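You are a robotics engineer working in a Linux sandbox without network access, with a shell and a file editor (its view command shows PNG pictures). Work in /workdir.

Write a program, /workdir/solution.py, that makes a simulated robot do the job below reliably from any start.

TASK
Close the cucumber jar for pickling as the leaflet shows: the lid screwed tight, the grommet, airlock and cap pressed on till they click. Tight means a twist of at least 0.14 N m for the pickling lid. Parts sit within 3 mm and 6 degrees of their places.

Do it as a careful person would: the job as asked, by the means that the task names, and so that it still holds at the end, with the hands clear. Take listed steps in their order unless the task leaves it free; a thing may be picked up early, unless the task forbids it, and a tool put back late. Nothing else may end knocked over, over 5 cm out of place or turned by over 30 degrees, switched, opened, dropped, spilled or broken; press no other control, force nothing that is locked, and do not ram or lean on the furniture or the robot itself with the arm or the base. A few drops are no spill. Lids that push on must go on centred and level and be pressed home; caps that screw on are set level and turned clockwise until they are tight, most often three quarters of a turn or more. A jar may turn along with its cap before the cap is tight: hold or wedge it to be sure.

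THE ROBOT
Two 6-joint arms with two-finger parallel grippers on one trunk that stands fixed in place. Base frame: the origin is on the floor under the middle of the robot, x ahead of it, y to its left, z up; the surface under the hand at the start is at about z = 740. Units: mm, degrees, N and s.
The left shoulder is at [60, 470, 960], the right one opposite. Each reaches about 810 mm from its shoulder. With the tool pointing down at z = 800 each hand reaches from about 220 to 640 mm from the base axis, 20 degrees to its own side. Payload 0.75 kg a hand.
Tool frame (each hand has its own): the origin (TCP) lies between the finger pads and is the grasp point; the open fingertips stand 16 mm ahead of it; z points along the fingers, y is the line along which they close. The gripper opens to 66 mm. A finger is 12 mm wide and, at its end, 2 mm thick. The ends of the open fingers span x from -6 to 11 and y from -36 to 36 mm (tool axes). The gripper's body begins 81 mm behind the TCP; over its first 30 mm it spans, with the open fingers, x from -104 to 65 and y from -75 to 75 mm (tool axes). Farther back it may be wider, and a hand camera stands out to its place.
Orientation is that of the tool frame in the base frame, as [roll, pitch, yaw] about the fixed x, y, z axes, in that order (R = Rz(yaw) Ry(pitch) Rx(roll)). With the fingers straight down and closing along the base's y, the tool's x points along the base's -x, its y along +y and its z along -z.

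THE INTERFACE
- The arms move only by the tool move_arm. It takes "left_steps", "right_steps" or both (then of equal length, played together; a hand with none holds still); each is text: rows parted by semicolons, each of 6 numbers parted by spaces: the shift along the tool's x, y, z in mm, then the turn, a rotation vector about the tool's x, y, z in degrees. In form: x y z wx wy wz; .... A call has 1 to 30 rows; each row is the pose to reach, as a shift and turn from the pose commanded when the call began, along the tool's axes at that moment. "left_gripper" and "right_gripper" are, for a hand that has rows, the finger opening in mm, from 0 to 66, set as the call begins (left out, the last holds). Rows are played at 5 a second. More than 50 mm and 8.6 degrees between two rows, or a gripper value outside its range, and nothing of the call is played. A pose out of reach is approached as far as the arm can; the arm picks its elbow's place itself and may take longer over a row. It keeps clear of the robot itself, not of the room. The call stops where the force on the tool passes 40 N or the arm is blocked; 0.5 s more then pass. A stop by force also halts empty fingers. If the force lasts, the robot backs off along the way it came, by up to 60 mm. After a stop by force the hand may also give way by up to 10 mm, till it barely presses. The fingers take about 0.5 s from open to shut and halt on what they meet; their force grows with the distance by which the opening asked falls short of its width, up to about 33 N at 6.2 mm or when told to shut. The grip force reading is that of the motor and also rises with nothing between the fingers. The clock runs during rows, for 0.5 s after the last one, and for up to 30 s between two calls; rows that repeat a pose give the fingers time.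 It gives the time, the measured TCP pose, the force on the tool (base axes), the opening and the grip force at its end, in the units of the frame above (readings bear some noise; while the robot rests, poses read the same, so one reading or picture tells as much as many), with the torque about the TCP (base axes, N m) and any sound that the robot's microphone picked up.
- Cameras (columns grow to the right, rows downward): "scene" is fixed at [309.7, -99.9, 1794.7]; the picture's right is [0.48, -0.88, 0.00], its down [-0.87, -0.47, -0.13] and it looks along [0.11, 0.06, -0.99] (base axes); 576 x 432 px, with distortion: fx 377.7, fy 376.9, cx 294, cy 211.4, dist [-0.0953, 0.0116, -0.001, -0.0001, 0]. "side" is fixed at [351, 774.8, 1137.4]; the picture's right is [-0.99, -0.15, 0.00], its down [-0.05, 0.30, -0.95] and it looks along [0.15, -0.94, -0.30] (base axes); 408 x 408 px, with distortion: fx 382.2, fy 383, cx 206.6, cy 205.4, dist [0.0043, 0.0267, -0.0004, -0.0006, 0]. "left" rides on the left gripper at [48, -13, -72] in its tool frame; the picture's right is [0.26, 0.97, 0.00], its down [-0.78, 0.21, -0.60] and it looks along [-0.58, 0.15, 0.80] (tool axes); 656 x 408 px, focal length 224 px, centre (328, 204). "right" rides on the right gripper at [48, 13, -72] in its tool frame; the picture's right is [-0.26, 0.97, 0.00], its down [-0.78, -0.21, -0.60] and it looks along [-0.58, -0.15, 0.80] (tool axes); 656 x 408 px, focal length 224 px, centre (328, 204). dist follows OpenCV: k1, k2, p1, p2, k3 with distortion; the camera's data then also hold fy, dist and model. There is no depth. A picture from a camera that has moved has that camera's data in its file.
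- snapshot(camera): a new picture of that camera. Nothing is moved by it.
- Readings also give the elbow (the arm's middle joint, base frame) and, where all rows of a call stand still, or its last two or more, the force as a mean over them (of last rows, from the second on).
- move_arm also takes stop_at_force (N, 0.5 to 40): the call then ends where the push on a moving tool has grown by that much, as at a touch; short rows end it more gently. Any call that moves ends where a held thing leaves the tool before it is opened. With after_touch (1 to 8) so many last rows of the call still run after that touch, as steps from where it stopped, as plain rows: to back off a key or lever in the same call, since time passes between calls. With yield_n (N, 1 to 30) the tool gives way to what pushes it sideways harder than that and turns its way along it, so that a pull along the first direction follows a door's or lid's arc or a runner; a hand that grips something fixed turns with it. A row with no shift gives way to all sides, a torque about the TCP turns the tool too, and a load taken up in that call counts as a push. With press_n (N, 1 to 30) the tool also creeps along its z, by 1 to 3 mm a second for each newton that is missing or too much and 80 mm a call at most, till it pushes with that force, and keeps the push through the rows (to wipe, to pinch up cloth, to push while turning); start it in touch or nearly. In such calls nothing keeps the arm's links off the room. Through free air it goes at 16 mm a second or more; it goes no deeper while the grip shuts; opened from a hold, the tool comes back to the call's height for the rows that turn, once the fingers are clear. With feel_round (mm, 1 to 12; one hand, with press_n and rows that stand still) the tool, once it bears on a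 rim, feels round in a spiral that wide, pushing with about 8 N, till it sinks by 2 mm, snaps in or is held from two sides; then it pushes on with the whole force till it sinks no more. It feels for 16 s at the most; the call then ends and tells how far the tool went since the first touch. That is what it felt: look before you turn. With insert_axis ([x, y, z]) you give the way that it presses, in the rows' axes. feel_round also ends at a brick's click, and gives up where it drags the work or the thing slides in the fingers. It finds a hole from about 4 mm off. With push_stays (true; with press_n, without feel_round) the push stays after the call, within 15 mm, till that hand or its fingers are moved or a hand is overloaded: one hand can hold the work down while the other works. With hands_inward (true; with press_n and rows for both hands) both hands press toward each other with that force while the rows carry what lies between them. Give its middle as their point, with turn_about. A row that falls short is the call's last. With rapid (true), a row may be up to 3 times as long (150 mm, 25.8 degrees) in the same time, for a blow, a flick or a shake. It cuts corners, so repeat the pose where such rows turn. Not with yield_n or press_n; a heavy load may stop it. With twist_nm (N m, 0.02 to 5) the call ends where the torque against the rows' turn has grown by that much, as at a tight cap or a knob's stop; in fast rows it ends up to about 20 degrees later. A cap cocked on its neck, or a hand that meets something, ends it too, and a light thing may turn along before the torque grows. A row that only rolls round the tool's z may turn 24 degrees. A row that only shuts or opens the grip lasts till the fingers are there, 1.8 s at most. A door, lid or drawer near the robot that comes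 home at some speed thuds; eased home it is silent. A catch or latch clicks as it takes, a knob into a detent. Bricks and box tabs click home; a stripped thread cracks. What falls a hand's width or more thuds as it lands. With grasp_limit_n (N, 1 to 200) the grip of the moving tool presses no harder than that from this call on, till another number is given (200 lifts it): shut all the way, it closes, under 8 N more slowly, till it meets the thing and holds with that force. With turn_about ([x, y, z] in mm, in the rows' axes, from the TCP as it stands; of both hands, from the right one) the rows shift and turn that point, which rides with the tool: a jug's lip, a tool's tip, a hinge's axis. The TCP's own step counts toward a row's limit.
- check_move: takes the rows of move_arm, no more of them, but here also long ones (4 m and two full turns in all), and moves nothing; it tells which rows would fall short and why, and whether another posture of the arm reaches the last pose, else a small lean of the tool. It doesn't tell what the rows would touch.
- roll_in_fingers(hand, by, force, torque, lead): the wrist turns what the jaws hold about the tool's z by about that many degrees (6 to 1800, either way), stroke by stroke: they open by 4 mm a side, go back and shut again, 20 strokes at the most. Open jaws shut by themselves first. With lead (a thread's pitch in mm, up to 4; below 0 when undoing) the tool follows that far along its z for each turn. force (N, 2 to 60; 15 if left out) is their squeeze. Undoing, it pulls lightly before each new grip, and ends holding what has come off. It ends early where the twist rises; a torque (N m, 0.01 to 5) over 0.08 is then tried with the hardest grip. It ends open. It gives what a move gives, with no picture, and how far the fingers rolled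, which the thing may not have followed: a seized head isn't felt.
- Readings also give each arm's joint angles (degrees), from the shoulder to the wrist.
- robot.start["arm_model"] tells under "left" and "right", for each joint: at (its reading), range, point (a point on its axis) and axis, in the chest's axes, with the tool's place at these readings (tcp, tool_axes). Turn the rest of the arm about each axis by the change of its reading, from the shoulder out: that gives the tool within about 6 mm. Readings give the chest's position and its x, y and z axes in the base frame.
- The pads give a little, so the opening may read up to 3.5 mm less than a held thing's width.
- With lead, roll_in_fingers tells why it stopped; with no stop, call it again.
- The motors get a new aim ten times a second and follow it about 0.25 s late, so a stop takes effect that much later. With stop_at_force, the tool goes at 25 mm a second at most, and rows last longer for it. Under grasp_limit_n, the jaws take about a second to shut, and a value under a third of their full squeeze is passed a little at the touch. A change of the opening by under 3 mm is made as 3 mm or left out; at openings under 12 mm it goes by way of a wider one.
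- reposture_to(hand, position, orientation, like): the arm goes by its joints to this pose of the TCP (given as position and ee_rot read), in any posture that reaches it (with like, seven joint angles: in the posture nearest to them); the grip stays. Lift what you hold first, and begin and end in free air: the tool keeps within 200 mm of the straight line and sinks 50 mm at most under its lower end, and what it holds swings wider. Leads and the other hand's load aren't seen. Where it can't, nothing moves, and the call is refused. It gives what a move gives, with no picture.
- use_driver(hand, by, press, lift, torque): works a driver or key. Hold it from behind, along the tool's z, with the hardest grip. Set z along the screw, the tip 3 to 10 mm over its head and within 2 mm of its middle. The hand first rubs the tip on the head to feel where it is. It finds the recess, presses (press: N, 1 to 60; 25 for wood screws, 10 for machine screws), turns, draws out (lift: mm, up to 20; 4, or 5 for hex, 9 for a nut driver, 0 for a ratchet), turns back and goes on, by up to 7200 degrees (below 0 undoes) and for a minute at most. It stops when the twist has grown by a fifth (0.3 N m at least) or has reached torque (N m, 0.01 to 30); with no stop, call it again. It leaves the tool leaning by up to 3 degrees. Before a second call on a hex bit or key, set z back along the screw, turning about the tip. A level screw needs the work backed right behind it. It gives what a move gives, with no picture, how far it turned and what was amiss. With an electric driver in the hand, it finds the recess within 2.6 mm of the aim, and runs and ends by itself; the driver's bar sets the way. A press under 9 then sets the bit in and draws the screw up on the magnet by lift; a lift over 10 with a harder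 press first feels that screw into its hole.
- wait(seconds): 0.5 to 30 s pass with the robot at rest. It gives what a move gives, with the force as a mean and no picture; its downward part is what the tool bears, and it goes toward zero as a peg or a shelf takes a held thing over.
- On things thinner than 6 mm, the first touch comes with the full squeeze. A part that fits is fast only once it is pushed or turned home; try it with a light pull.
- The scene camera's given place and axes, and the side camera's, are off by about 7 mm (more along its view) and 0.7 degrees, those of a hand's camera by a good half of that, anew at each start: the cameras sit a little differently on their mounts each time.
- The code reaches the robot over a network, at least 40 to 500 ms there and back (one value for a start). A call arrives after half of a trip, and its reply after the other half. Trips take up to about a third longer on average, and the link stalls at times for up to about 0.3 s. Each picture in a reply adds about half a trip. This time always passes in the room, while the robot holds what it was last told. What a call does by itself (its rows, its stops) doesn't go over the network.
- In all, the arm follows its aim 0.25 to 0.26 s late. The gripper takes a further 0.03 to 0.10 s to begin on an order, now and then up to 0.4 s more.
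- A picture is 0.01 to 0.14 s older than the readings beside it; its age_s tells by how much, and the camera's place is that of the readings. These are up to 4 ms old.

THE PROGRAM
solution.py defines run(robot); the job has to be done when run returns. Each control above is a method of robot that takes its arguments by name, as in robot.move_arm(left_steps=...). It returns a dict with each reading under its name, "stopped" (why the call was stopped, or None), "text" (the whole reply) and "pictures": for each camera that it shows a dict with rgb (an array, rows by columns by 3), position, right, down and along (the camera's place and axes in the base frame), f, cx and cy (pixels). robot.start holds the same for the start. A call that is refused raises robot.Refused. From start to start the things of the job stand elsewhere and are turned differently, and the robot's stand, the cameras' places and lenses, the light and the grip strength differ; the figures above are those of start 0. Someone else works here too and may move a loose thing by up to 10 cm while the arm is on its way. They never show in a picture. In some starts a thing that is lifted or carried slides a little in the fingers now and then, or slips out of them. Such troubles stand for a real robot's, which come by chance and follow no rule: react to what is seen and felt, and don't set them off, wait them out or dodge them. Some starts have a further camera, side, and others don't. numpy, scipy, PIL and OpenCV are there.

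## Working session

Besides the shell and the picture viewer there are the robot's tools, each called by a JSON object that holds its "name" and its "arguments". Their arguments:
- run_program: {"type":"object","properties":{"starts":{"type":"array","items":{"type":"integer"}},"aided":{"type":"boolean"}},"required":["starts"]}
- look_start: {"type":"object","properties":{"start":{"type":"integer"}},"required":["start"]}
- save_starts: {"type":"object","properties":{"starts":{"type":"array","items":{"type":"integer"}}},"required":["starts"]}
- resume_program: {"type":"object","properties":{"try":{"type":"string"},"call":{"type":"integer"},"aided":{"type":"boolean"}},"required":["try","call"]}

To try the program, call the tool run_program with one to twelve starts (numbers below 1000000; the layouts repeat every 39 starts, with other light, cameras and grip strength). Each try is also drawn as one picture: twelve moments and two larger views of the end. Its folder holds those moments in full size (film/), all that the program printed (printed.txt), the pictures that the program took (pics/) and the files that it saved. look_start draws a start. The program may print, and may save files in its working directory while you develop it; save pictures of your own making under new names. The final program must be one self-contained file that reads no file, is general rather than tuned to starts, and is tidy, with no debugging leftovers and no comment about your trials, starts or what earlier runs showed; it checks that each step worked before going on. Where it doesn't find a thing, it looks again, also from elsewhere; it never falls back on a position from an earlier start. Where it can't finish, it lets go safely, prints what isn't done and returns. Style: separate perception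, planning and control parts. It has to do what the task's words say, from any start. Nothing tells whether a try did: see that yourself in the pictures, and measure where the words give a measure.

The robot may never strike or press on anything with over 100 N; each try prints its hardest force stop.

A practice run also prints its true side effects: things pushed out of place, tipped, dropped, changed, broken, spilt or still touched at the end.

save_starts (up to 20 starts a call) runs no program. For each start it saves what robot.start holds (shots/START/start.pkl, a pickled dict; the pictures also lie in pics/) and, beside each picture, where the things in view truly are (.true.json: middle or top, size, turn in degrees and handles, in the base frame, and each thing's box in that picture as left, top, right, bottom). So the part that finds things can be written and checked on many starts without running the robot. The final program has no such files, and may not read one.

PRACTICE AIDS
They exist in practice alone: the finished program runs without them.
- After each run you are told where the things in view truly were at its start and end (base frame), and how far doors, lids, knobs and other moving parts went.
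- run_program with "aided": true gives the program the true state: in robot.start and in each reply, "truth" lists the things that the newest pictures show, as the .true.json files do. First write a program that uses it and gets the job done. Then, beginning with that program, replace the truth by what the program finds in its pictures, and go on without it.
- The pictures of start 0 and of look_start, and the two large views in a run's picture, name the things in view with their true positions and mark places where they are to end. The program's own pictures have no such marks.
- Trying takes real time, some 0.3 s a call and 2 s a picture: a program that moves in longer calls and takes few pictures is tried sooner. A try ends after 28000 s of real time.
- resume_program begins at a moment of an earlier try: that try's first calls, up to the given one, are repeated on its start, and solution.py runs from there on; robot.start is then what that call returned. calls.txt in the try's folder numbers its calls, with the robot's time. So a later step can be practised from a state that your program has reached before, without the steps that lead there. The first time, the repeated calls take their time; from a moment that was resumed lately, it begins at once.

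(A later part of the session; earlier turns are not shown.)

{"name": "run_program", "arguments": {"starts": [271,260,236,259,269,64,266,220], "aided": true}}

```text
start 271: the program ran to its end; ended at 2036 s after 595 calls; force stops 0; side effects: none; picture: runs/077_start271/film.png
truly, at the start (base frame, mm): cucumber jar middle [501.0, -141.0, 822.0], turned -97.0 degrees; pickle press middle [414.0, -20.0, 759.0], turned -178.0 degrees; pickling weight middle [416.0, 104.0, 757.0], turned -156.0 degrees; airlock float middle [394.0, -174.0, 761.0], turned 149.0 degrees; pickling lid middle [590.0, 125.0, 758.0], turned -84.0 degrees; grommet middle [361.0, -359.0, 748.0], turned -12.0 degrees; airlock middle [379.0, -116.0, 757.0], turned -84.0 degrees; airlock cap middle [611.0, -4.0, 746.0], turned 82.0 degrees; airlock block middle [550.0, -250.0, 754.0], turned -90.0 degrees
truly, at the end (base frame, mm): cucumber jar middle [500.0, -142.0, 822.0], turned -100.0 degrees; pickle press middle [502.0, -141.0, 881.0], turned 166.0 degrees; pickling weight middle [501.0, -141.0, 883.0], turned -173.0 degrees; airlock float middle [394.0, -174.0, 761.0], turned 149.0 degrees; pickling lid middle [500.0, -142.0, 909.0], turned 134.0 degrees; grommet middle [501.0, -144.0, 934.0], turned -123.0 degrees; airlock middle [379.0, -116.0, 757.0], turned -84.0 degrees; airlock cap middle [611.0, -4.0, 746.0], turned 82.0 degrees
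press: in place
weight: in place
lid: tight, with a twist of 0.54 N m read at the wrist
lid: in place
grommet: the arm did not get there: stopped in row 4 (right hand): the held thing left the tool; the commanded pose is now the measured one
grommet: no grasp brings the grommet to the jar
grommet: the grommet is nowhere to be seen
grommet: no grasp brings the grommet to the jar
grommet: the grommet is nowhere to be seen
grommet: no grasp brings the grommet to the jar
grommet: the grommet is nowhere to be seen
grommet: no grasp brings the grommet to the jar
Stopped: the grommet is not in place after 8 attempts. Not done: grommet, airlock, float, cap.

start 260: the program ran to its end; ended at 612 s after 347 calls; force stops 0; side effects: none; picture: runs/077_start260/film.png
truly, at the start (base frame, mm): cucumber jar middle [338.0, 306.0, 822.0], turned -80.0 degrees; pickle press middle [373.0, 134.0, 759.0], turned -51.0 degrees; pickling weight middle [497.0, 345.0, 757.0], turned 53.0 degrees; airlock float middle [562.0, -247.0, 761.0], turned -145.0 degrees; pickling lid middle [518.0, 134.0, 758.0], turned -80.0 degrees; grommet middle [526.0, -103.0, 748.0], turned 114.0 degrees; airlock middle [471.0, -35.0, 757.0], turned 111.0 degrees; airlock cap middle [356.0, -91.0, 746.0], turned 2.0 degrees; airlock block middle [500.0, -200.0, 754.0], turned -90.0 degrees; pickling leaflet middle [738.0, -135.0, 873.0], turned -90.0 degrees
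truly, at the end (base frame, mm): cucumber jar middle [338.0, 306.0, 822.0], turned -87.0 degrees; pickle press middle [338.0, 306.0, 881.0], turned -47.0 degrees; pickling weight middle [337.0, 307.0, 883.0], turned 31.0 degrees; airlock float middle [339.0, 305.0, 971.0], turned -75.0 degrees; pickling lid middle [338.0, 306.0, 909.0], turned 158.0 degrees; grommet middle [338.0, 306.0, 928.0], turned 170.0 degrees; airlock middle [338.0, 306.0, 962.0], turned 131.0 degrees; airlock cap middle [338.0, 306.0, 1007.0], turned 43.0 degrees
press: in place
weight: in place
lid: the lid is not where it was
lid: tight, with a twist of 0.64 N m read at the wrist
lid: in place
grommet: in place
airlock: in place
float: in place
cap: in place

start 236: the program ran to its end; ended at 531 s after 353 calls; force stops 0; side effects: none; picture: runs/077_start236/film.png
truly, at the start (base frame, mm): cucumber jar middle [510.0, -70.0, 822.0], turned 93.0 degrees; pickle press middle [268.0, -89.0, 759.0], turned 20.0 degrees; pickling weight middle [370.0, 138.0, 757.0], turned 16.0 degrees; airlock float middle [490.0, -235.0, 761.0], turned -56.0 degrees; pickling lid middle [493.0, 73.0, 758.0], turned -170.0 degrees; grommet middle [583.0, -159.0, 748.0], turned -101.0 degrees; airlock middle [408.0, -94.0, 757.0], turned 4.0 degrees; airlock cap middle [570.0, -348.0, 746.0], turned -119.0 degrees; airlock block middle [450.0, -350.0, 754.0], turned -90.0 degrees
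truly, at the end (base frame, mm): cucumber jar middle [511.0, -68.0, 822.0], turned 88.0 degrees; pickle press middle [511.0, -68.0, 881.0], turned 2.0 degrees; pickling weight middle [511.0, -68.0, 883.0], turned -8.0 degrees; airlock float middle [510.0, -69.0, 971.0], turned -15.0 degrees; pickling lid middle [511.0, -68.0, 909.0], turned 104.0 degrees; grommet middle [511.0, -68.0, 928.0], turned -117.0 degrees; airlock middle [511.0, -68.0, 962.0], turned 148.0 degrees; airlock cap middle [511.0, -68.0, 1007.0], turned -61.0 degrees; pinwheel middle [300.0, 706.0, 755.0], turned 11.0 degrees; pinwheel middle [380.0, 706.0, 755.0], turned -100.0 degrees; pinwheel middle [460.0, 706.0, 755.0], turned 8.0 degrees; airlock block middle [450.0, -350.0, 754.0], turned -90.0 degrees; baking sheet middle [380.0, 745.0, 744.0], turned -90.0 degrees; pinwheel middle [300.0, 784.0, 755.0], turned -45.0 degrees; pinwheel middle [380.0, 784.0, 755.0], turned 94.0 degrees
press: in place
weight: in place
lid: the lid is not where it was
lid: tight, with a twist of 0.60 N m read at the wrist
lid: in place
grommet: in place
airlock: in place
float: in place
cap: in place

start 259: the program ran to its end; ended at 634 s after 394 calls; force stops 1, the hardest at 42 N; side effects: none; picture: runs/077_start259/film.png
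truly, at the start (base frame, mm): cucumber jar middle [512.0, 60.0, 822.0], turned 7.0 degrees; pickle press middle [383.0, 204.0, 759.0], turned -58.0 degrees; pickling weight middle [384.0, 22.0, 757.0], turned -177.0 degrees; airlock float middle [484.0, -139.0, 761.0], turned -131.0 degrees; pickling lid middle [550.0, 290.0, 758.0], turned -102.0 degrees; grommet middle [541.0, -46.0, 748.0], turned -152.0 degrees; airlock middle [598.0, -336.0, 757.0], turned -75.0 degrees; airlock cap middle [451.0, -312.0, 746.0], turned 32.0 degrees; airlock block middle [550.0, -200.0, 754.0], turned -90.0 degrees
truly, at the end (base frame, mm): cucumber jar middle [515.0, 61.0, 823.0], turned 2.0 degrees; pickle press middle [515.0, 61.0, 881.0], turned -58.0 degrees; pickling weight middle [515.0, 61.0, 883.0], turned -171.0 degrees; airlock float middle [514.0, 59.0, 971.0], turned -25.0 degrees; pickling lid middle [515.0, 61.0, 909.0], turned 144.0 degrees; grommet middle [515.0, 61.0, 928.0], turned 170.0 degrees; airlock middle [515.0, 61.0, 962.0], turned 157.0 degrees; airlock cap middle [515.0, 61.0, 1007.0], turned 175.0 degrees
press: in place
weight: in place
lid: tight, with a twist of 0.54 N m read at the wrist
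lid: in place
grommet: in place
airlock: in place
float: in place
cap: in place

start 269: the program ran to its end; ended at 661 s after 413 calls; force stops 0; side effects: none; picture: runs/077_start269/film.png
truly, at the start (base frame, mm): cucumber jar middle [471.0, -116.0, 822.0], turned -78.0 degrees; pickle press middle [422.0, 215.0, 759.0], turned 91.0 degrees; pickling weight middle [296.0, 240.0, 757.0], turned -95.0 degrees; airlock float middle [374.0, -354.0, 761.0], turned -138.0 degrees; pickling lid middle [506.0, 41.0, 758.0], turned 22.0 degrees; grommet middle [323.0, -89.0, 748.0], turned -22.0 degrees; airlock middle [386.0, -267.0, 757.0], turned 144.0 degrees; airlock cap middle [614.0, -40.0, 746.0], turned 163.0 degrees; airlock block middle [500.0, -250.0, 754.0], turned -90.0 degrees
truly, at the end (base frame, mm): cucumber jar middle [470.0, -117.0, 822.0], turned -82.0 degrees; pickle press middle [471.0, -117.0, 881.0], turned 44.0 degrees; pickling weight middle [471.0, -117.0, 883.0], turned -128.0 degrees; airlock float middle [471.0, -117.0, 971.0], turned -168.0 degrees; pickling lid middle [470.0, -117.0, 909.0], turned -80.0 degrees; grommet middle [470.0, -117.0, 928.0], turned -35.0 degrees; airlock middle [470.0, -117.0, 962.0], turned 171.0 degrees; airlock cap middle [470.0, -117.0, 1007.0], turned 143.0 degrees; pinwheel middle [350.0, 806.0, 755.0], turned 11.0 degrees
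press: in place
weight: the weight is not between the fingers
weight: the weight is no longer in the fingers as it was taken
weight: in place
lid: tight, with a twist of 0.46 N m read at the wrist
lid: in place
grommet: in place
airlock: the arm did not get there: stopped in row 4 (right hand): the held thing left the tool; the commanded pose is now the measured one
airlock: in place
float: in place
cap: in place

start 64: the program ran to its end; ended at 546 s after 388 calls; force stops 0; side effects: none; picture: runs/077_start64/film.png
truly, at the start (base frame, mm): cucumber jar middle [512.0, 60.0, 822.0], turned 7.0 degrees; pickle press middle [384.0, 204.0, 759.0], turned -58.0 degrees; pickling weight middle [384.0, 22.0, 757.0], turned -177.0 degrees; airlock float middle [484.0, -139.0, 761.0], turned -131.0 degrees; pickling lid middle [551.0, 290.0, 758.0], turned -102.0 degrees; grommet middle [541.0, -46.0, 748.0], turned -152.0 degrees; airlock middle [597.0, -336.0, 757.0], turned -75.0 degrees; airlock cap middle [451.0, -312.0, 746.0], turned 31.0 degrees; airlock block middle [550.0, -200.0, 754.0], turned -90.0 degrees
truly, at the end (base frame, mm): cucumber jar middle [514.0, 60.0, 822.0], turned 4.0 degrees; pickle press middle [513.0, 60.0, 881.0], turned -53.0 degrees; pickling weight middle [514.0, 59.0, 883.0], turned -166.0 degrees; airlock float middle [516.0, 60.0, 971.0], turned -25.0 degrees; pickling lid middle [514.0, 60.0, 909.0], turned 151.0 degrees; grommet middle [514.0, 60.0, 928.0], turned -109.0 degrees; airlock middle [514.0, 60.0, 962.0], turned -119.0 degrees; airlock cap middle [514.0, 60.0, 1007.0], turned 176.0 degrees
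press: in place
weight: in place
lid: tight, with a twist of 0.62 N m read at the wrist
lid: in place
grommet: in place
airlock: in place
float: in place
cap: in place

start 266: the program ran to its end; ended at 761 s after 537 calls; force stops 0; side effects: none; picture: runs/077_start266/film.png
truly, at the start (base frame, mm): cucumber jar middle [471.0, -49.0, 822.0], turned -58.0 degrees; pickle press middle [331.0, 69.0, 759.0], turned 170.0 degrees; pickling weight middle [344.0, -60.0, 757.0], turned -52.0 degrees; airlock float middle [304.0, -386.0, 761.0], turned -5.0 degrees; pickling lid middle [315.0, 357.0, 758.0], turned 41.0 degrees; grommet middle [456.0, -361.0, 748.0], turned -47.0 degrees; airlock middle [482.0, -452.0, 757.0], turned -40.0 degrees; airlock cap middle [336.0, -257.0, 746.0], turned 131.0 degrees; airlock block middle [450.0, -200.0, 754.0], turned -90.0 degrees; pickling leaflet middle [704.0, -119.0, 873.0], turned -104.0 degrees
truly, at the end (base frame, mm): cucumber jar middle [471.0, -48.0, 822.0], turned -62.0 degrees; pickle press middle [471.0, -47.0, 881.0], turned 144.0 degrees; pickling weight middle [471.0, -48.0, 883.0], turned -64.0 degrees; airlock float middle [471.0, -49.0, 971.0], turned -56.0 degrees; pickling lid middle [471.0, -48.0, 909.0], turned 12.0 degrees; grommet middle [471.0, -48.0, 928.0], turned -122.0 degrees; airlock middle [471.0, -48.0, 962.0], turned -142.0 degrees; airlock cap middle [471.0, -48.0, 1007.0], turned 73.0 degrees
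press: in place
weight: in place
lid: the lid is not where it was
lid: tight, with a twist of 0.60 N m read at the wrist
lid: in place
grommet: in place
airlock: the airlock does not go in
airlock: in place
float: in place
cap: in place

start 220: the program ran to its end; ended at 816 s after 454 calls; force stops 0; side effects: none; picture: runs/077_start220/film.png
truly, at the start (base frame, mm): cucumber jar middle [512.0, 60.0, 822.0], turned 7.0 degrees; pickle press middle [384.0, 204.0, 759.0], turned -58.0 degrees; pickling weight middle [384.0, 22.0, 757.0], turned -177.0 degrees; airlock float middle [484.0, -139.0, 761.0], turned -131.0 degrees; pickling lid middle [551.0, 290.0, 758.0], turned -102.0 degrees; grommet middle [541.0, -46.0, 748.0], turned -152.0 degrees; airlock middle [597.0, -336.0, 757.0], turned -75.0 degrees; airlock cap middle [451.0, -312.0, 746.0], turned 31.0 degrees; airlock block middle [550.0, -200.0, 754.0], turned -90.0 degrees
truly, at the end (base frame, mm): cucumber jar middle [513.0, 59.0, 822.0], turned 2.0 degrees; pickle press middle [513.0, 60.0, 881.0], turned -57.0 degrees; pickling weight middle [512.0, 59.0, 883.0], turned -171.0 degrees; airlock float middle [512.0, 58.0, 971.0], turned 139.0 degrees; pickling lid middle [513.0, 59.0, 909.0], turned 145.0 degrees; grommet middle [513.0, 59.0, 928.0], turned -105.0 degrees; airlock middle [513.0, 59.0, 962.0], turned 147.0 degrees; airlock cap middle [513.0, 59.0, 1007.0], turned 168.0 degrees
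press: in place
weight: in place
lid: tight, with a twist of 0.54 N m read at the wrist
lid: in place
grommet: the grommet is not between the fingers
grommet: in place
airlock: in place
float: the float is not where it was
float: in place
cap: in place
```

```bash
cd /workdir; f=runs/077_start271/log.txt; n=$(grep -n "CHECKPOINT grommet" $f | cut -d: -f1); sed -n "$n,\$p" $f | grep -v " off " | cut -c1-210 | head -90
```

```text
203 339.8 CHECKPOINT grommet call 203
203 339.8 PICK grommet right tilt -30 head 20 cost 1.6 [ 352.9 -356.8  748.2]
204 345.0   mv r 15 p [ 376.7 -350.7  816.2] F [2.3 0.6 0.2] tz -0.01 g 38.1 0.0  
205 345.0     fit p205 grommet 0.97/1.00/0.99 d [ 1.1 -0.4  2. ] 0.0 deg foot [ 354.  -357.2  742. ] 
205 345.0     fit p205 grommet 0.97/1.00/0.99 d [0.  0.  0.4] 0.0 deg foot [ 354.  -357.2  742.3] 
206 347.4   mv r 3 p [ 371.4 -353.6  768.6] F [-2.6  0.9  2.2] tz -0.06 g 38.1 0.1  
207 347.4     fit p207 grommet 0.83/1.00/1.00 d [-0.  -0.1 -0.2] 0.0 deg foot [ 353.9 -357.2  742.1] 
208 349.6   mv r 3 p [ 371.2 -354.   759.6] F [-1.8 -0.2  1.7] tz -0.02 g 38.1 0.0  
209 353.2   mv r 9 p [ 371.2 -355.2  758.9] F [-0.5  0.1  1.8] tz -0.02 g 23.1 2.3  
209 353.2 HELD [ 1.1  0.  -0.6] [ 0.5   0.   -0.87]
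210 354.7   mv r 4 p [ 372.5 -354.9  814.4] F [ 1.4  0.2 -1.6] tz 0.01 g 23.1 1.5  
211 354.7 INSERT
212 359.0   mv r 13 p [ 500.5 -224.3  988.1] F [-2.9 -0.8 -1.9] tz 0.01 g 23.1 2.3  
213 359.0     fit p213 lid 0.94/1.00/1.00 d [ 0.5  1.2 -0. ] 0.0 deg foot [ 493.9 -139.6  891.6] 
214 362.4   mv r 4 p [ 502.6 -148.   965. ] F [-1.3 -0.5  0.6] tz 0.02 g 11.9 0.0  {'stopped': 'stopped in row 4 (right hand): the held thing left the tool; the commanded pose is now the'}
214 362.4 TROUBLE the arm did not get there: stopped in row 4 (right hand): the held thing left the tool; the commanded pose is now the measured one
214 362.4 BACK_OFF
215 363.6   mv r 3 p [ 502.8 -147.7  964.7] F [2.3 0.8 0.3] tz -0.02 g 0.3 0.0  {'stopped': 'stopped in row 1 (right hand): the held thing left the tool; the commanded pose is now the'}
216 365.0   mv r 3 p [ 504.5 -147.1 1023.6] F [-7.2 -3.6 -1.9] tz -0.02 g 0.3 0.0  
216 365.0 TROUBLE the grommet has slipped out of the fingers
216 365.0 FIND_JAR
217 369.1   mv r 16 p [ 512.1 -145.  1024.5] F [4.6 3.7 1.6] tz -0.04 g 66.1 0.1  
218 369.1     fit p218 lid 0.82/0.95/0.80 d [-0.9 -0.8  0.4] 0.0 deg foot [ 493.1 -140.5  892. ] 
218 369.1 FIND_ON_JAR
219 371.5   mv r 3 p [ 527.9 -127.5 1018.5] F [-6.8 -5.5 -2.8] tz 0.02 g 66.1 0.1  
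221 373.7   mv r 3 p [ 504.3 -148.5 1014.2] F [6.  5.1 1.5] tz -0.04 g 66.1 0.2  
222 373.7     fit p220 lid 0.81/0.83/0.82 d [-0.2  0.   0.3] 0.0 deg foot [ 492.9 -140.4  892.4] 
222 373.7 AGREED None
222 373.7 FIND
222 373.7 SWEEP
223 379.0   mv r 8 p [ 266.7 -199.2 1060.2] F [3.4 2.7 1.4] tz 0.01 g 66.1 0.1  
225 381.7   mv r 6 p [ 425.8 -192.1 1052.8] F [-5.6 -3.  -4. ] tz -0.09 g 66.1 0.0  
226 381.7 AGREED None
226 381.7 IDENT grommet 2 [168. -52. 753.] ('sup 0.64 lean 90 head -130', array([178. , -53.6, 752.2]))
227 393.1   mv r 10 p [232.7 -56.6 837.3] F [ 1.9  2.9 -0.1] tz -0.01 g 66.1 0.0  
229 395.8   mv r 5 p [257.4  70.5 845.4] F [-2.5 -7.1  0.6] tz 0.0 g 66.1 0.1  
230 395.8 AGREED None
230 395.8 IDENT grommet 2 [178. -54. 752.] None
231 414.3   mv r 13 p [ 443.7 -297.1 1036.1] F [4.5 3.  1.2] tz -0.03 g 66.1 0.1  
232 414.3 IDENT grommet 3 [168. -52. 753.] ('sup 0.64 lean 90 head -130', array([178. , -53.6, 752.2]))
233 423.8   mv r 11 p [233.8 -60.2 837.4] F [1.4 1.5 1.3] tz 0.01 g 66.1 0.0  
235 426.4   mv r 5 p [257.7  62.9 844. ] F [-1.5 -6.5  0.9] tz 0.05 g 66.1 0.1  
236 426.4 AGREED None
236 426.4 IDENT grommet 2 [178. -54. 752.] None
237 444.8   mv r 15 p [ 381.2 -400.6 1045.5] F [3.2 0.4 1.4] tz -0.03 g 66.1 0.1  
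238 444.8 IDENT grommet 4 [660. 216. 753.] ('sup 1.00 lean 90 head -147', array([668.2, 217.7, 753.8]))
239 453.6   mv r 12 p [ 302.6 -538.5 1107.7] F [-0.5 -0.1 -1.3] tz 0.05 g 66.1 0.0  
240 457.5   mv l 16 p [686.1 225.4 871.9] F [-8.6  3.  -0.9] tz -0.06 g 66.1 0.1  
242 459.9   mv l 4 p [636.1 275.7 860.8] F [ 6.2 -1.5 -1.3] tz 0.03 g 66.1 0.0  
243 459.9 AGREED None
243 459.9 IDENT grommet 2 [668. 218. 754.] None
244 477.8   mv l 14 p [ 301.8  538.7 1108. ] F [ 2.7 -0.1  2. ] tz 0.02 g 66.1 0.1  
245 480.2   mv r 8 p [ 292.6 -303.9 1069.7] F [-3.6 -2.2 -2.8] tz 0.02 g 66.1 0.0  
246 480.2 IDENT grommet 5 [ 160. -460.  753.] None
247 489.4   mv r 8 p [ 302.7 -536.  1113.1] F [3.3 0.2 1.2] tz -0.01 g 66.1 0.1  
248 492.4   mv l 11 p [ 260.4  204.  1059.2] F [-2.   2.5 -2. ] tz -0.05 g 66.1 0.2  
249 492.4 IDENT grommet 6 [ 160. -460.  753.] None
250 501.6   mv l 6 p [ 429.   190.2 1054. ] F [-4.7  2.8 -1.7] tz 0.06 g 66.1 0.1  
252 507.3   mv l 11 p [ 302.7  535.7 1109.8] F [ 2.1 -0.1  2.8] tz 0.04 g 66.1 0.1  
253 509.8   mv r 8 p [ 221.8 -428.1  903.4] F [ 2.6 -0.7  1.4] tz 0.01 g 66.1 0.1  
255 512.4   mv r 5 p [ 244.4 -300.2  902.5] F [-0.7 -0.6  0.6] tz -0.01 g 66.1 0.0  
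256 512.4 AGREED None
256 512.4 IDENT grommet 2 [ 147. -454.  753.] ('sup 0.59 lean 90 head 178', array([ 166.7, -458.2,  752.4]))
257 528.7   mv r 10 p [ 299.2 -538.7 1106.6] F [-0.7  1.9 -2.3] tz -0.06 g 66.1 0.0  
258 531.3   mv l 9 p [ 440.8  305.5 1040.4] F [-3.9  2.2 -2.6] tz -0.04 g 66.1 0.0  
260 536.8   mv l 9 p [ 303.   539.9 1110.5] F [2.4 0.1 2. ] tz 0.03 g 66.1 0.1  
261 539.1   mv r 8 p [ 224.7 -427.8  905.2] F [ 0.5 -0.3  1.1] tz 0.01 g 66.1 0.2  
263 542.0   mv r 6 p [ 223.9 -274.8  902.9] F [-0.9 -2.   0. ] tz 0.04 g 66.1 0.1  
264 542.0 AGREED None
264 542.0 IDENT grommet 2 [ 147. -454.  753.] None
265 558.0   mv r 11 p [ 300.3 -537.4 1108.1] F [-0.3  1.2 -2.1] tz 0.0 g 66.1 0.0  
266 561.2   mv l 12 p [ 380.   402.9 1050.1] F [0.3 0.8 0.6] tz 0.03 g 66.1 0.0  
268 566.0   mv l 8 p [ 291.   301.4 1068.4] F [-2.6  3.7 -1.3] tz -0.04 g 66.1 0.1  
270 571.4   mv l 8 p [ 301.7  536.3 1108.7] F [1.4 0.4 0.8] tz 0.0 g 66.1 0.0  
271 571.4 TROUBLE no grasp brings the grommet to the jar
271 571.4 BACK_OFF
271 571.4 FIND
272 597.3   mv r 9 p [ 229.7 -463.2  865.6] F [ 1.  -0.7  1.3] tz 0.03 g 66.1 0.0  
273 597.3 SWEEP
273 597.3     fit p273 grommet 0.34/1.00/0.96 d [7.6 1.  0. ] 5.9 deg foot [ 177.5 -367.   752.8] BAD
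273 597.3     fit p273 grommet 0.26/1.00/1.00 d [ 1.2 -7.6 -0.3] 0.3 deg foot [ 176.3 -355.6  752.5] BAD
273 597.3 IDENT grommet 1 [ 172. -360.  753.] None
274 603.9   mv r 5 p [ 233.7 -353.6  836.8] F [1.  0.7 1.3] tz 0.03 g 66.1 0.1  
276 606.5   mv r 5 p [ 256.5 -226.3  836.9] F [-1.5 -3.2 -0.2] tz 0.03 g 66.1 0.1  
277 606.5 AGREED None
277 606.5 IDENT grommet 2 [ 172. -360.  753.] None
278 623.5   mv r 8 p [ 257.8 -200.5 1055.8] F [-1.2 -0.4 -1.8] tz -0.04 g 66.1 0.0  
279 623.5 AGREED None
279 623.5 IDENT grommet 2 [172. -68. 753.] None
280 635.5   mv r 8 p [229.4 -70.  841.4] F [0.5 0.8 1.3] tz -0.01 g 66.1 0.1  
```

```bash
cd /workdir && cat dev/src/25_world.py; cat dev/tr.py
```

```text
LEAFLET_HEIGHT, LEAFLET_DEPTH, LEAFLET_LEAN = 268.0, 200.0, np.radians(28.0)


@dataclass(frozen=True)
class Obstacle:
    """A thing with flat faces: a point, the faces' outward normals and their distances from it."""
    origin: np.ndarray
    normals: tuple
    offsets: tuple

    def distance(self, points):
        return np.max((points - self.origin) @ np.transpose(self.normals) - self.offsets, axis=-1)


def level_grid(xs, ys, z):
    return np.stack(np.meshgrid(xs, ys, [z]), axis=-1)[:, :, 0]


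def largest_patch(grid, mask):
    """The points of a grid in the largest patch of its mask, specks and cracks ignored."""
    mask = cv2.morphologyEx(mask.astype(np.uint8), cv2.MORPH_OPEN, np.ones((3, 3)))
    mask = cv2.morphologyEx(mask, cv2.MORPH_CLOSE, np.ones((5, 5)))
    count, labels = cv2.connectedComponents(mask)
    return max((grid[labels == label] for label in range(1, count)), key=len, default=[])


def find_leaflet(view, things):
    """The leaflet, which stands like a tent, from the straight line of its foot; or None."""
    grid = level_grid(np.arange(380.0, 900, 4), np.arange(-520.0, 520, 4), TABLE_Z)
    white = sample(view.likeness(WHITE_COLOUR) * view.free_of(things), view.project(grid))
    cells = largest_patch(grid, white > 0.3)
    if len(cells) < 400:
        return None

    def front(away):
        return cells[cells @ away < np.percentile(cells @ away, 0.3) + 20]

    away = max(about(2, np.arange(-40.0, 41))[:, :, 0], key=lambda way: len(front(way)))
    across = np.cross(UP, away)
    low, high = np.percentile(front(away) @ across, [0, 100])
    foot = away * np.min(front(away) @ away) + across * (low + high) / 2 + TABLE_Z * UP
    face, half = UP * np.sin(LEAFLET_LEAN) - away * np.cos(LEAFLET_LEAN), max((high - low) / 2, 210)
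    return Obstacle(foot, (face, away, across, -across, UP),
                    (0, LEAFLET_DEPTH, half, half, LEAFLET_HEIGHT))


def find_block(views, things):
    """The wooden block, from the rectangle of its top; or None."""
    block, score = search_table(views, [resting(BLOCK)], things)
    if score < 0.3:
        return None
    span = np.arange(-80.0, 80, 1.5)
    grid = block.foot + level_grid(span, span, BLOCK.height)
    seen = np.array([sample(view.free_of(things), view.project(grid)) for view in views])
    alike = np.array([sample(view.likeness(BLOCK.colour), view.project(grid)) for view in views])
    share = np.sum(seen * alike, axis=0) / (seen.sum(axis=0) + 0.1)
    cells = largest_patch(grid, share >= 0.6 * np.percentile(share, 90))
    middle, sides, angle = cv2.minAreaRect(cells[:, :2].astype(np.float32))
    x, y, _ = about(2, angle).T
    return Obstacle(np.r_[middle, TABLE_Z], (x, -x, y, -y, UP),
                    (*np.repeat(sides, 2) / 2 + 1, BLOCK.height))


class World:
    """Where the things are: those on the table, and the stack of parts in and on the jar."""

    GUIDES = (PRESS, WEIGHT, LID, FLOAT, CAP)

    def __init__(self):
        self.rig = Rig()
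        self.things, self.marks, self.stack, self.obstacles = {}, {}, [JAR], []
        self.hands = list(SIDES)   # those whose cameras can be worked by

    def others(self, *shapes):
        return [thing for shape, thing in self.things.items() if shape not in shapes]

    def put(self, thing):
        """Records a new pose; earlier sightings of the part no longer tell where it is."""
        self.things[thing.shape] = thing
        self.marks.pop(thing.shape, None)

    def remove(self, shape):
        self.things.pop(shape, None)
        self.marks.pop(shape, None)

    @property
    def anchor(self):
        """The part of the stack that shows best where the jar stands."""
        return next(shape for shape in (LID, WEIGHT, PRESS, JAR) if shape in self.stack)

    def move_stack(self, anchor):
        """Records a new pose of the anchor; the rest of the stack follows it over the table."""
        shift = (anchor.foot - self.things.get(anchor.shape, anchor).foot) * LEVEL
        for shape in self.stack:
            self.put(anchor if shape is anchor.shape else self.things[shape].moved(shift))

    def calibrate(self, views):
        """Learns the rig's errors from the fingers and from the parts of the plainest colours.

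        Tells whether enough of these parts were in sight.
        """
        rig = self.rig
        rig.forget()
        self.things, self.marks = {}, {}
        for camera in self.hands + ["scene"]:
            rig.wood[camera] = wood_tone(taken_by(camera, views))
        for side in self.hands:
            rig.learn_mount(taken_by(side, views))
        for view in views:
            rig.aim(view)
        for shape in self.GUIDES:
            found = [(view, *search_table([view], [resting(shape)])) for view in views]
            found = [each for each in found if each[2] > 0.45]
            if len(found) < 2:
                continue
            middles = np.array([thing.middle for _, thing, _ in found])
            votes = np.exp(-(np.linalg.norm(middles - middles[:, None], axis=2) / 80)**2)
            votes = max(votes * [score**2 for _, _, score in found], key=np.sum)
            self.things[shape] = resting(shape, votes @ middles / votes.sum())
            self.marks[shape] = rig.add_landmark(self.things[shape].middle)
            for (view, thing, _), vote in zip(found, votes):
                if vote > 0.05:
                    rig.add_sighting(view, self.marks[shape], thing)
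        if len(self.marks) < 3:
            return False
        self.adjust(views, (20, 8, 3))
        for doubt in (4.0, 1.5):
            rig.sightings = []
            for view in views:
                self.sight(view, self.marks, doubt)
            self.adjust(views)
        return True

    def adjust(self, views, scales=(2.5,)):
        self.rig.adjust(scales)
        for shape, mark in self.marks.items():
            thing = self.things[shape]
            self.things[shape] = thing.moved(self.rig.landmarks[mark] - thing.middle)
        for view in views:
            self.rig.aim(view)

    def over_jar(self, thing):
        return JAR in self.things and level_length(thing.middle - self.things[JAR].foot) < 45

    def cover(self, view, thing, held=None):
        """The things that may hide part of this one in a view."""
        def nearer(other):
            if self.over_jar(thing) and self.over_jar(other):
                return order.index(other.shape) > order.index(thing.shape)
            return (np.linalg.norm((other.middle - view.place)[:2])
                    < np.linalg.norm((thing.middle - view.place)[:2]))

        order = (JAR,) + PARTS
        cover = [other for other in self.others(thing.shape) if nearer(other)]
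        return cover + ([held.carried(*self.rig.tool(view.camera, view.q))] if held else [])

    def fit(self, view, thing, spread, held=None):
        """The part's outline fitted in a view, or None if it is out of sight there."""
        cover = self.cover(view, thing, held)
        points, _, contour = outline(thing, view.place, 5)
        if np.mean(sample(view.free_of(cover), view.project(points[contour])[None])) < 0.25:
            return None
        return fit_outline(view, thing, spread, cover)

    def fit_either_way(self, views, thing, spread, trust=0.0):
        """Fits in the views that show the part; a lying one is also tried end for end."""
        guesses = [(thing, trust)]
        if abs(thing.axis[2]) < 0.05:
            middle = 2 * skin(thing).mean(axis=0) - thing.middle
            guesses.append((resting(thing.shape, middle, -thing.axis), 0.0))
        options = []
        for guess, merit in guesses:
            fits = {view: fit for view in views if (fit := self.fit(view, guess, spread))}
            merit += sum(fit.support**2 + 0.25 * fit.hollow for fit in fits.values())
            if thing.shape is AIRLOCK:
                merit += sum(stem_contrast(view, fit.thing) for view, fit in fits.items())
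            options.append((merit, list(fits.values())))
        return max(options, key=lambda option: option[0])[1]

    def sight(self, view, shapes, doubt):
        """Adds what a view shows of the landmarks to the calibration."""
        for shape in shapes:
            fit = self.fit(view, self.things[shape], spread_of(doubt, doubt))
            if fit and fit.good:
                self.rig.add_sighting(view, self.marks[shape], fit.thing, fit.information)

    def identify(self, thing, views):
        """The best fit of all the ways that a part may rest at this place, or None.

        With two views, it may also be found propped up on something else.
        """
        def fitted(pose):
            fits = [self.fit(view, pose, spread_of(4, 1.2, 0, 6 * pose.lying)) for view in views]
            return list(filter(None, fits))

        def evidence(fits):
            return sum(map(Fit.evidence, fits))

        shape = thing.shape
        fits = max(map(fitted, table_poses(shape, shape.leans, thing.middle)), key=evidence)
        if len(views) == 2 and not (fits and min(fit.support for fit in fits) > 0.75):
            guesses = [pose.moved(rise * UP) for rise in (5, 20)
                       for pose in table_poses(shape, {25, *shape.leans}, thing.middle, 6)]
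            propped = agreed_pose(views, product(guesses, [spread_of(5, 5, 10)]))
            if propped and evidence(rivals := fitted(propped)) > 1.2 * evidence(fits):
                fits = rivals
        return max((fit for fit in fits if fit.good), key=Fit.evidence, default=None)

    def search(self, poses, views, doubted=()):
        """Looks all over the table for a part in one of these poses; gives it roughly, or None."""
        shape = poses[0].shape
        taken = self.others(shape, *(self.stack if shape in self.stack else ()))
        thing, score = search_table(views, poses, taken, doubted)
        if score < 0.3:
            return None
        fits = self.fit_either_way(views, thing, spread_of(4, 0.5, 0, 8 * thing.lying))
        found = [fit.thing for fit in fits if fit.good]
        if not found:
            fit = self.identify(thing, views)
            return fit.thing if fit else thing if score > 0.5 else None
        axis = unit(np.median([each.axis for each in found], axis=0))
        middle = np.r_[np.median([each.middle for each in found], axis=0)[:2], thing.middle[2]]
        return Thing(shape, middle - axis * shape.height / 2, axis)
"""tr.py run from to [name..]: log lines between two call numbers, with the truth."""
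import sys; sys.path.insert(0,'/workdir/dev')
from load import *
run,a,b=sys.argv[1],int(sys.argv[2]),int(sys.argv[3]); names=sys.argv[4:]
L=load('/workdir/runs/'+run); done=set(); last={}
for line in open(f'/workdir/runs/{run}/log.txt'):
    try: n=int(line.split()[0])
    except Exception: continue
    if a<=n<=b:
        w=line.split(); o=' '.join(w[:1]+w[2:])[:150].replace('[ ','[')
        if n not in done and n<len(L):
            done.add(n)
            for t in L[n][2].get('truth') or []:
                s='%s t%s'%(np.array(t['centre'],int),t.get('tilt'))
                if any(t['name'].endswith(x) for x in names) and last.get(t['name'])!=s: o+='  T %s %s'%(t['name'].split()[-1][:3],s); last[t['name']]=s
        if w[2]=='off': print('   ',' '.join(w[2:]),end='\n')
        else: print(o)
```

```bash
cd /workdir && python3 dev/tr.py 077_start271 212 222 grommet; python3 - <<'EOF'
import cv2,numpy as np,glob
ims=[cv2.imread('/workdir/runs/077_start271/p%03d.png'%n) for n in (213,218,220,222)]
ims=[np.clip(255*(i/255)**.8,0,255).astype(np.uint8) for i in ims]
cv2.imwrite('/tmp/m.png',np.vstack([np.hstack(ims[:2]),np.hstack(ims[2:])]))
EOF
grep -n "def agreed_pose" -A42 dev/src/20_perception.py; grep -n "^class Fit" -A50 dev/src/20_perception.py
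```

```text
212 mv r 13 p [500.5 -224.3 988.1] F [-2.9 -0.8 -1.9] tz 0.01 g 23.1 2.3  T gro [ 497 -220  981] t1
213 fit p213 lid 0.94/1.00/1.00 d [0.5 1.2 -0. ] 0.0 deg foot [493.9 -139.6 891.6]  T gro [ 498 -220  981] t1
214 mv r 4 p [502.6 -148. 965. ] F [-1.3 -0.5 0.6] tz 0.02 g 11.9 0.0 {'stopped': 'stopped in row 4 (right hand): the held thing left the tool; the c  T gro [ 501 -144  934] t42
214 TROUBLE the arm did not get there: stopped in row 4 (right hand): the held thing left the tool; the commanded pose is now the measured one
214 BACK_OFF
215 mv r 3 p [502.8 -147.7 964.7] F [2.3 0.8 0.3] tz -0.02 g 0.3 0.0 {'stopped': 'stopped in row 1 (right hand): the held thing left the tool; the co  T gro [ 501 -144  934] t43
216 mv r 3 p [504.5 -147.1 1023.6] F [-7.2 -3.6 -1.9] tz -0.02 g 0.3 0.0
216 TROUBLE the grommet has slipped out of the fingers
216 FIND_JAR
217 mv r 16 p [512.1 -145. 1024.5] F [4.6 3.7 1.6] tz -0.04 g 66.1 0.1
218 fit p218 lid 0.82/0.95/0.80 d [-0.9 -0.8 0.4] 0.0 deg foot [493.1 -140.5 892. ]
218 FIND_ON_JAR
219 mv r 3 p [527.9 -127.5 1018.5] F [-6.8 -5.5 -2.8] tz 0.02 g 66.1 0.1
221 mv r 3 p [504.3 -148.5 1014.2] F [6. 5.1 1.5] tz -0.04 g 66.1 0.2
222 fit p220 lid 0.81/0.83/0.82 d [-0.2 0. 0.3] 0.0 deg foot [492.9 -140.4 892.4]
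222 AGREED None
222 FIND
222 SWEEP
411:def agreed_pose(views, starts):
412-    """The pose that two views both bear out best, or None; each start is a guess and a spread."""
413-    options = []
414-    for (guess, spread), (first, second) in product(starts, (views, views[::-1])):
415-        fit = fit_outline(first, guess, spread)
416-        if fit.good:
417-            check = fit_outline(second, fit.thing, spread_of(1, 1.2, 1.5))
418-            if check.good and fit.support + check.support > 1.4:
419-                options.append((fit.merit() + check.merit(), check.thing))
420-    return max(options, key=lambda option: option[0], default=(0, None))[1]
421-
422-
423-def stem_contrast(view, airlock):
424-    """How much bluer the picture is on the airlock's stem than beside it; 0 if out of sight."""
425-    stem = airlock.at(np.arange(3.0, 18, 2)[:, None])
426-    across = 10 * unit(np.cross(airlock.axis, airlock.foot - view.place))
427-    pixels = view.project(np.array([stem, stem + across, stem - across]))
428-    red, _, blue = np.moveaxis(np.log(sample(view.image, pixels) + 12), -1, 0)
429-    on, *beside = np.mean(blue - red, axis=1)
430-    return (on - max(beside)) * (sample(view.free, pixels).min() > 0.5)
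431-
432-
433-def spread_of(level=0.0, height=0.0, lean=0.0, heading=0.0):
434-    """Likely errors of a pose in the room, in mm and degrees."""
435-    rows = np.diag([level, level, height, lean, lean, heading]).astype(float)
436-    return rows[rows.any(axis=1)]
437-
438-
439-def spread_in_grip(thing, pinch, closing, doubt):
440-    """Likely errors of a held part's pose: it sinks between the pads, and swivels about them."""
441-    level = unit(np.cross(closing, UP))
442-    ways = np.array([np.cross(closing, level), level, closing])
443-    turns = ways * np.array([[0.5], [0.5], [1.5 * doubt]])
444-    shifts = ways * np.array([[doubt], [0.3 + 0.25 * doubt], [0.3]])
445-    return np.block([[shifts, 0 * ways],
446-                     [np.cross(np.radians(turns), thing.middle - pinch), turns]])
447-
448-
449-@dataclass
450-class Sighting:
451-    """Where a camera saw a landmark, in the camera's own frame."""
452-    view: View
453-    landmark: int
267:class Fit:
268-    """A part's pose as one view shows it."""
269-    thing: Thing
270-    support: float             # share of the visible contour that lies on an edge
271-    visible: float             # share of the contour that is in sight
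272-    length: int                # how many points of the contour are in sight
273-    colour: float              # share of what is in sight that has the part's colour
274-    hollow: float              # from -1 to 1, whether its bore shows where it should; 0 if unseen
275-    surprise: float            # the squared distance from the guess, in likely errors
276-    information: np.ndarray    # of the middle's place, from the edges alone
277-
278-    @property
279-    def good(self):
280-        """Whether the view bears it out; glare may pale a part whose outline is beyond doubt."""
281-        return (self.support > 0.55 and self.support * self.visible > 0.2
282-                and self.colour > (0.1 if self.support > 0.85 else 0.3))
283-
284-    def evidence(self):
285-        """Grows with the edges that this pose explains, for telling unlike poses apart."""
286-        return (self.support - 0.42 + 0.12 * self.hollow) * self.length
287-
288-    def merit(self):
289-        return self.good + self.support + 0.3 * self.colour - 0.005 * self.surprise
290-
291-
292-def displaced(points, middle, moves):
293-    """Points shifted and turned about a middle, by one move (mm, degrees) or each of many."""
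294-    turns = np.swapaxes(turn(moves[..., 3:]), -1, -2)
295-    return middle + moves[..., None, :3] + (points - middle) @ turns
296-
297-
298-class Matcher:
299-    """Matches a part's outline to a view.
300-
301-    Each row of spread is one likely error of the guess; x tells how much there is of each.
302-    """
303-
304-    def __init__(self, view, guess, spread, cover):
305-        self.view, self.guess, self.spread = view, guess, spread
306-        self.free = view.free_of(cover)
307-        self.pixel = view.pixel_size(guess.middle)
308-        self.colour = view.likeness(guess.shape.colour)
309-
310-    def posed(self, x):
311-        guess = self.guess
312-        foot, tip = displaced(np.array([guess.foot, guess.at(1.0)]), guess.middle, x @ self.spread)
313-        return Thing(guess.shape, foot, tip - foot)
314-
315-    def mean_in_sight(self, values, pixels):
316-        seen = sample(self.free, pixels)
317-        return np.sum(seen * values, axis=1) / (seen.sum(axis=1) + 5)
```

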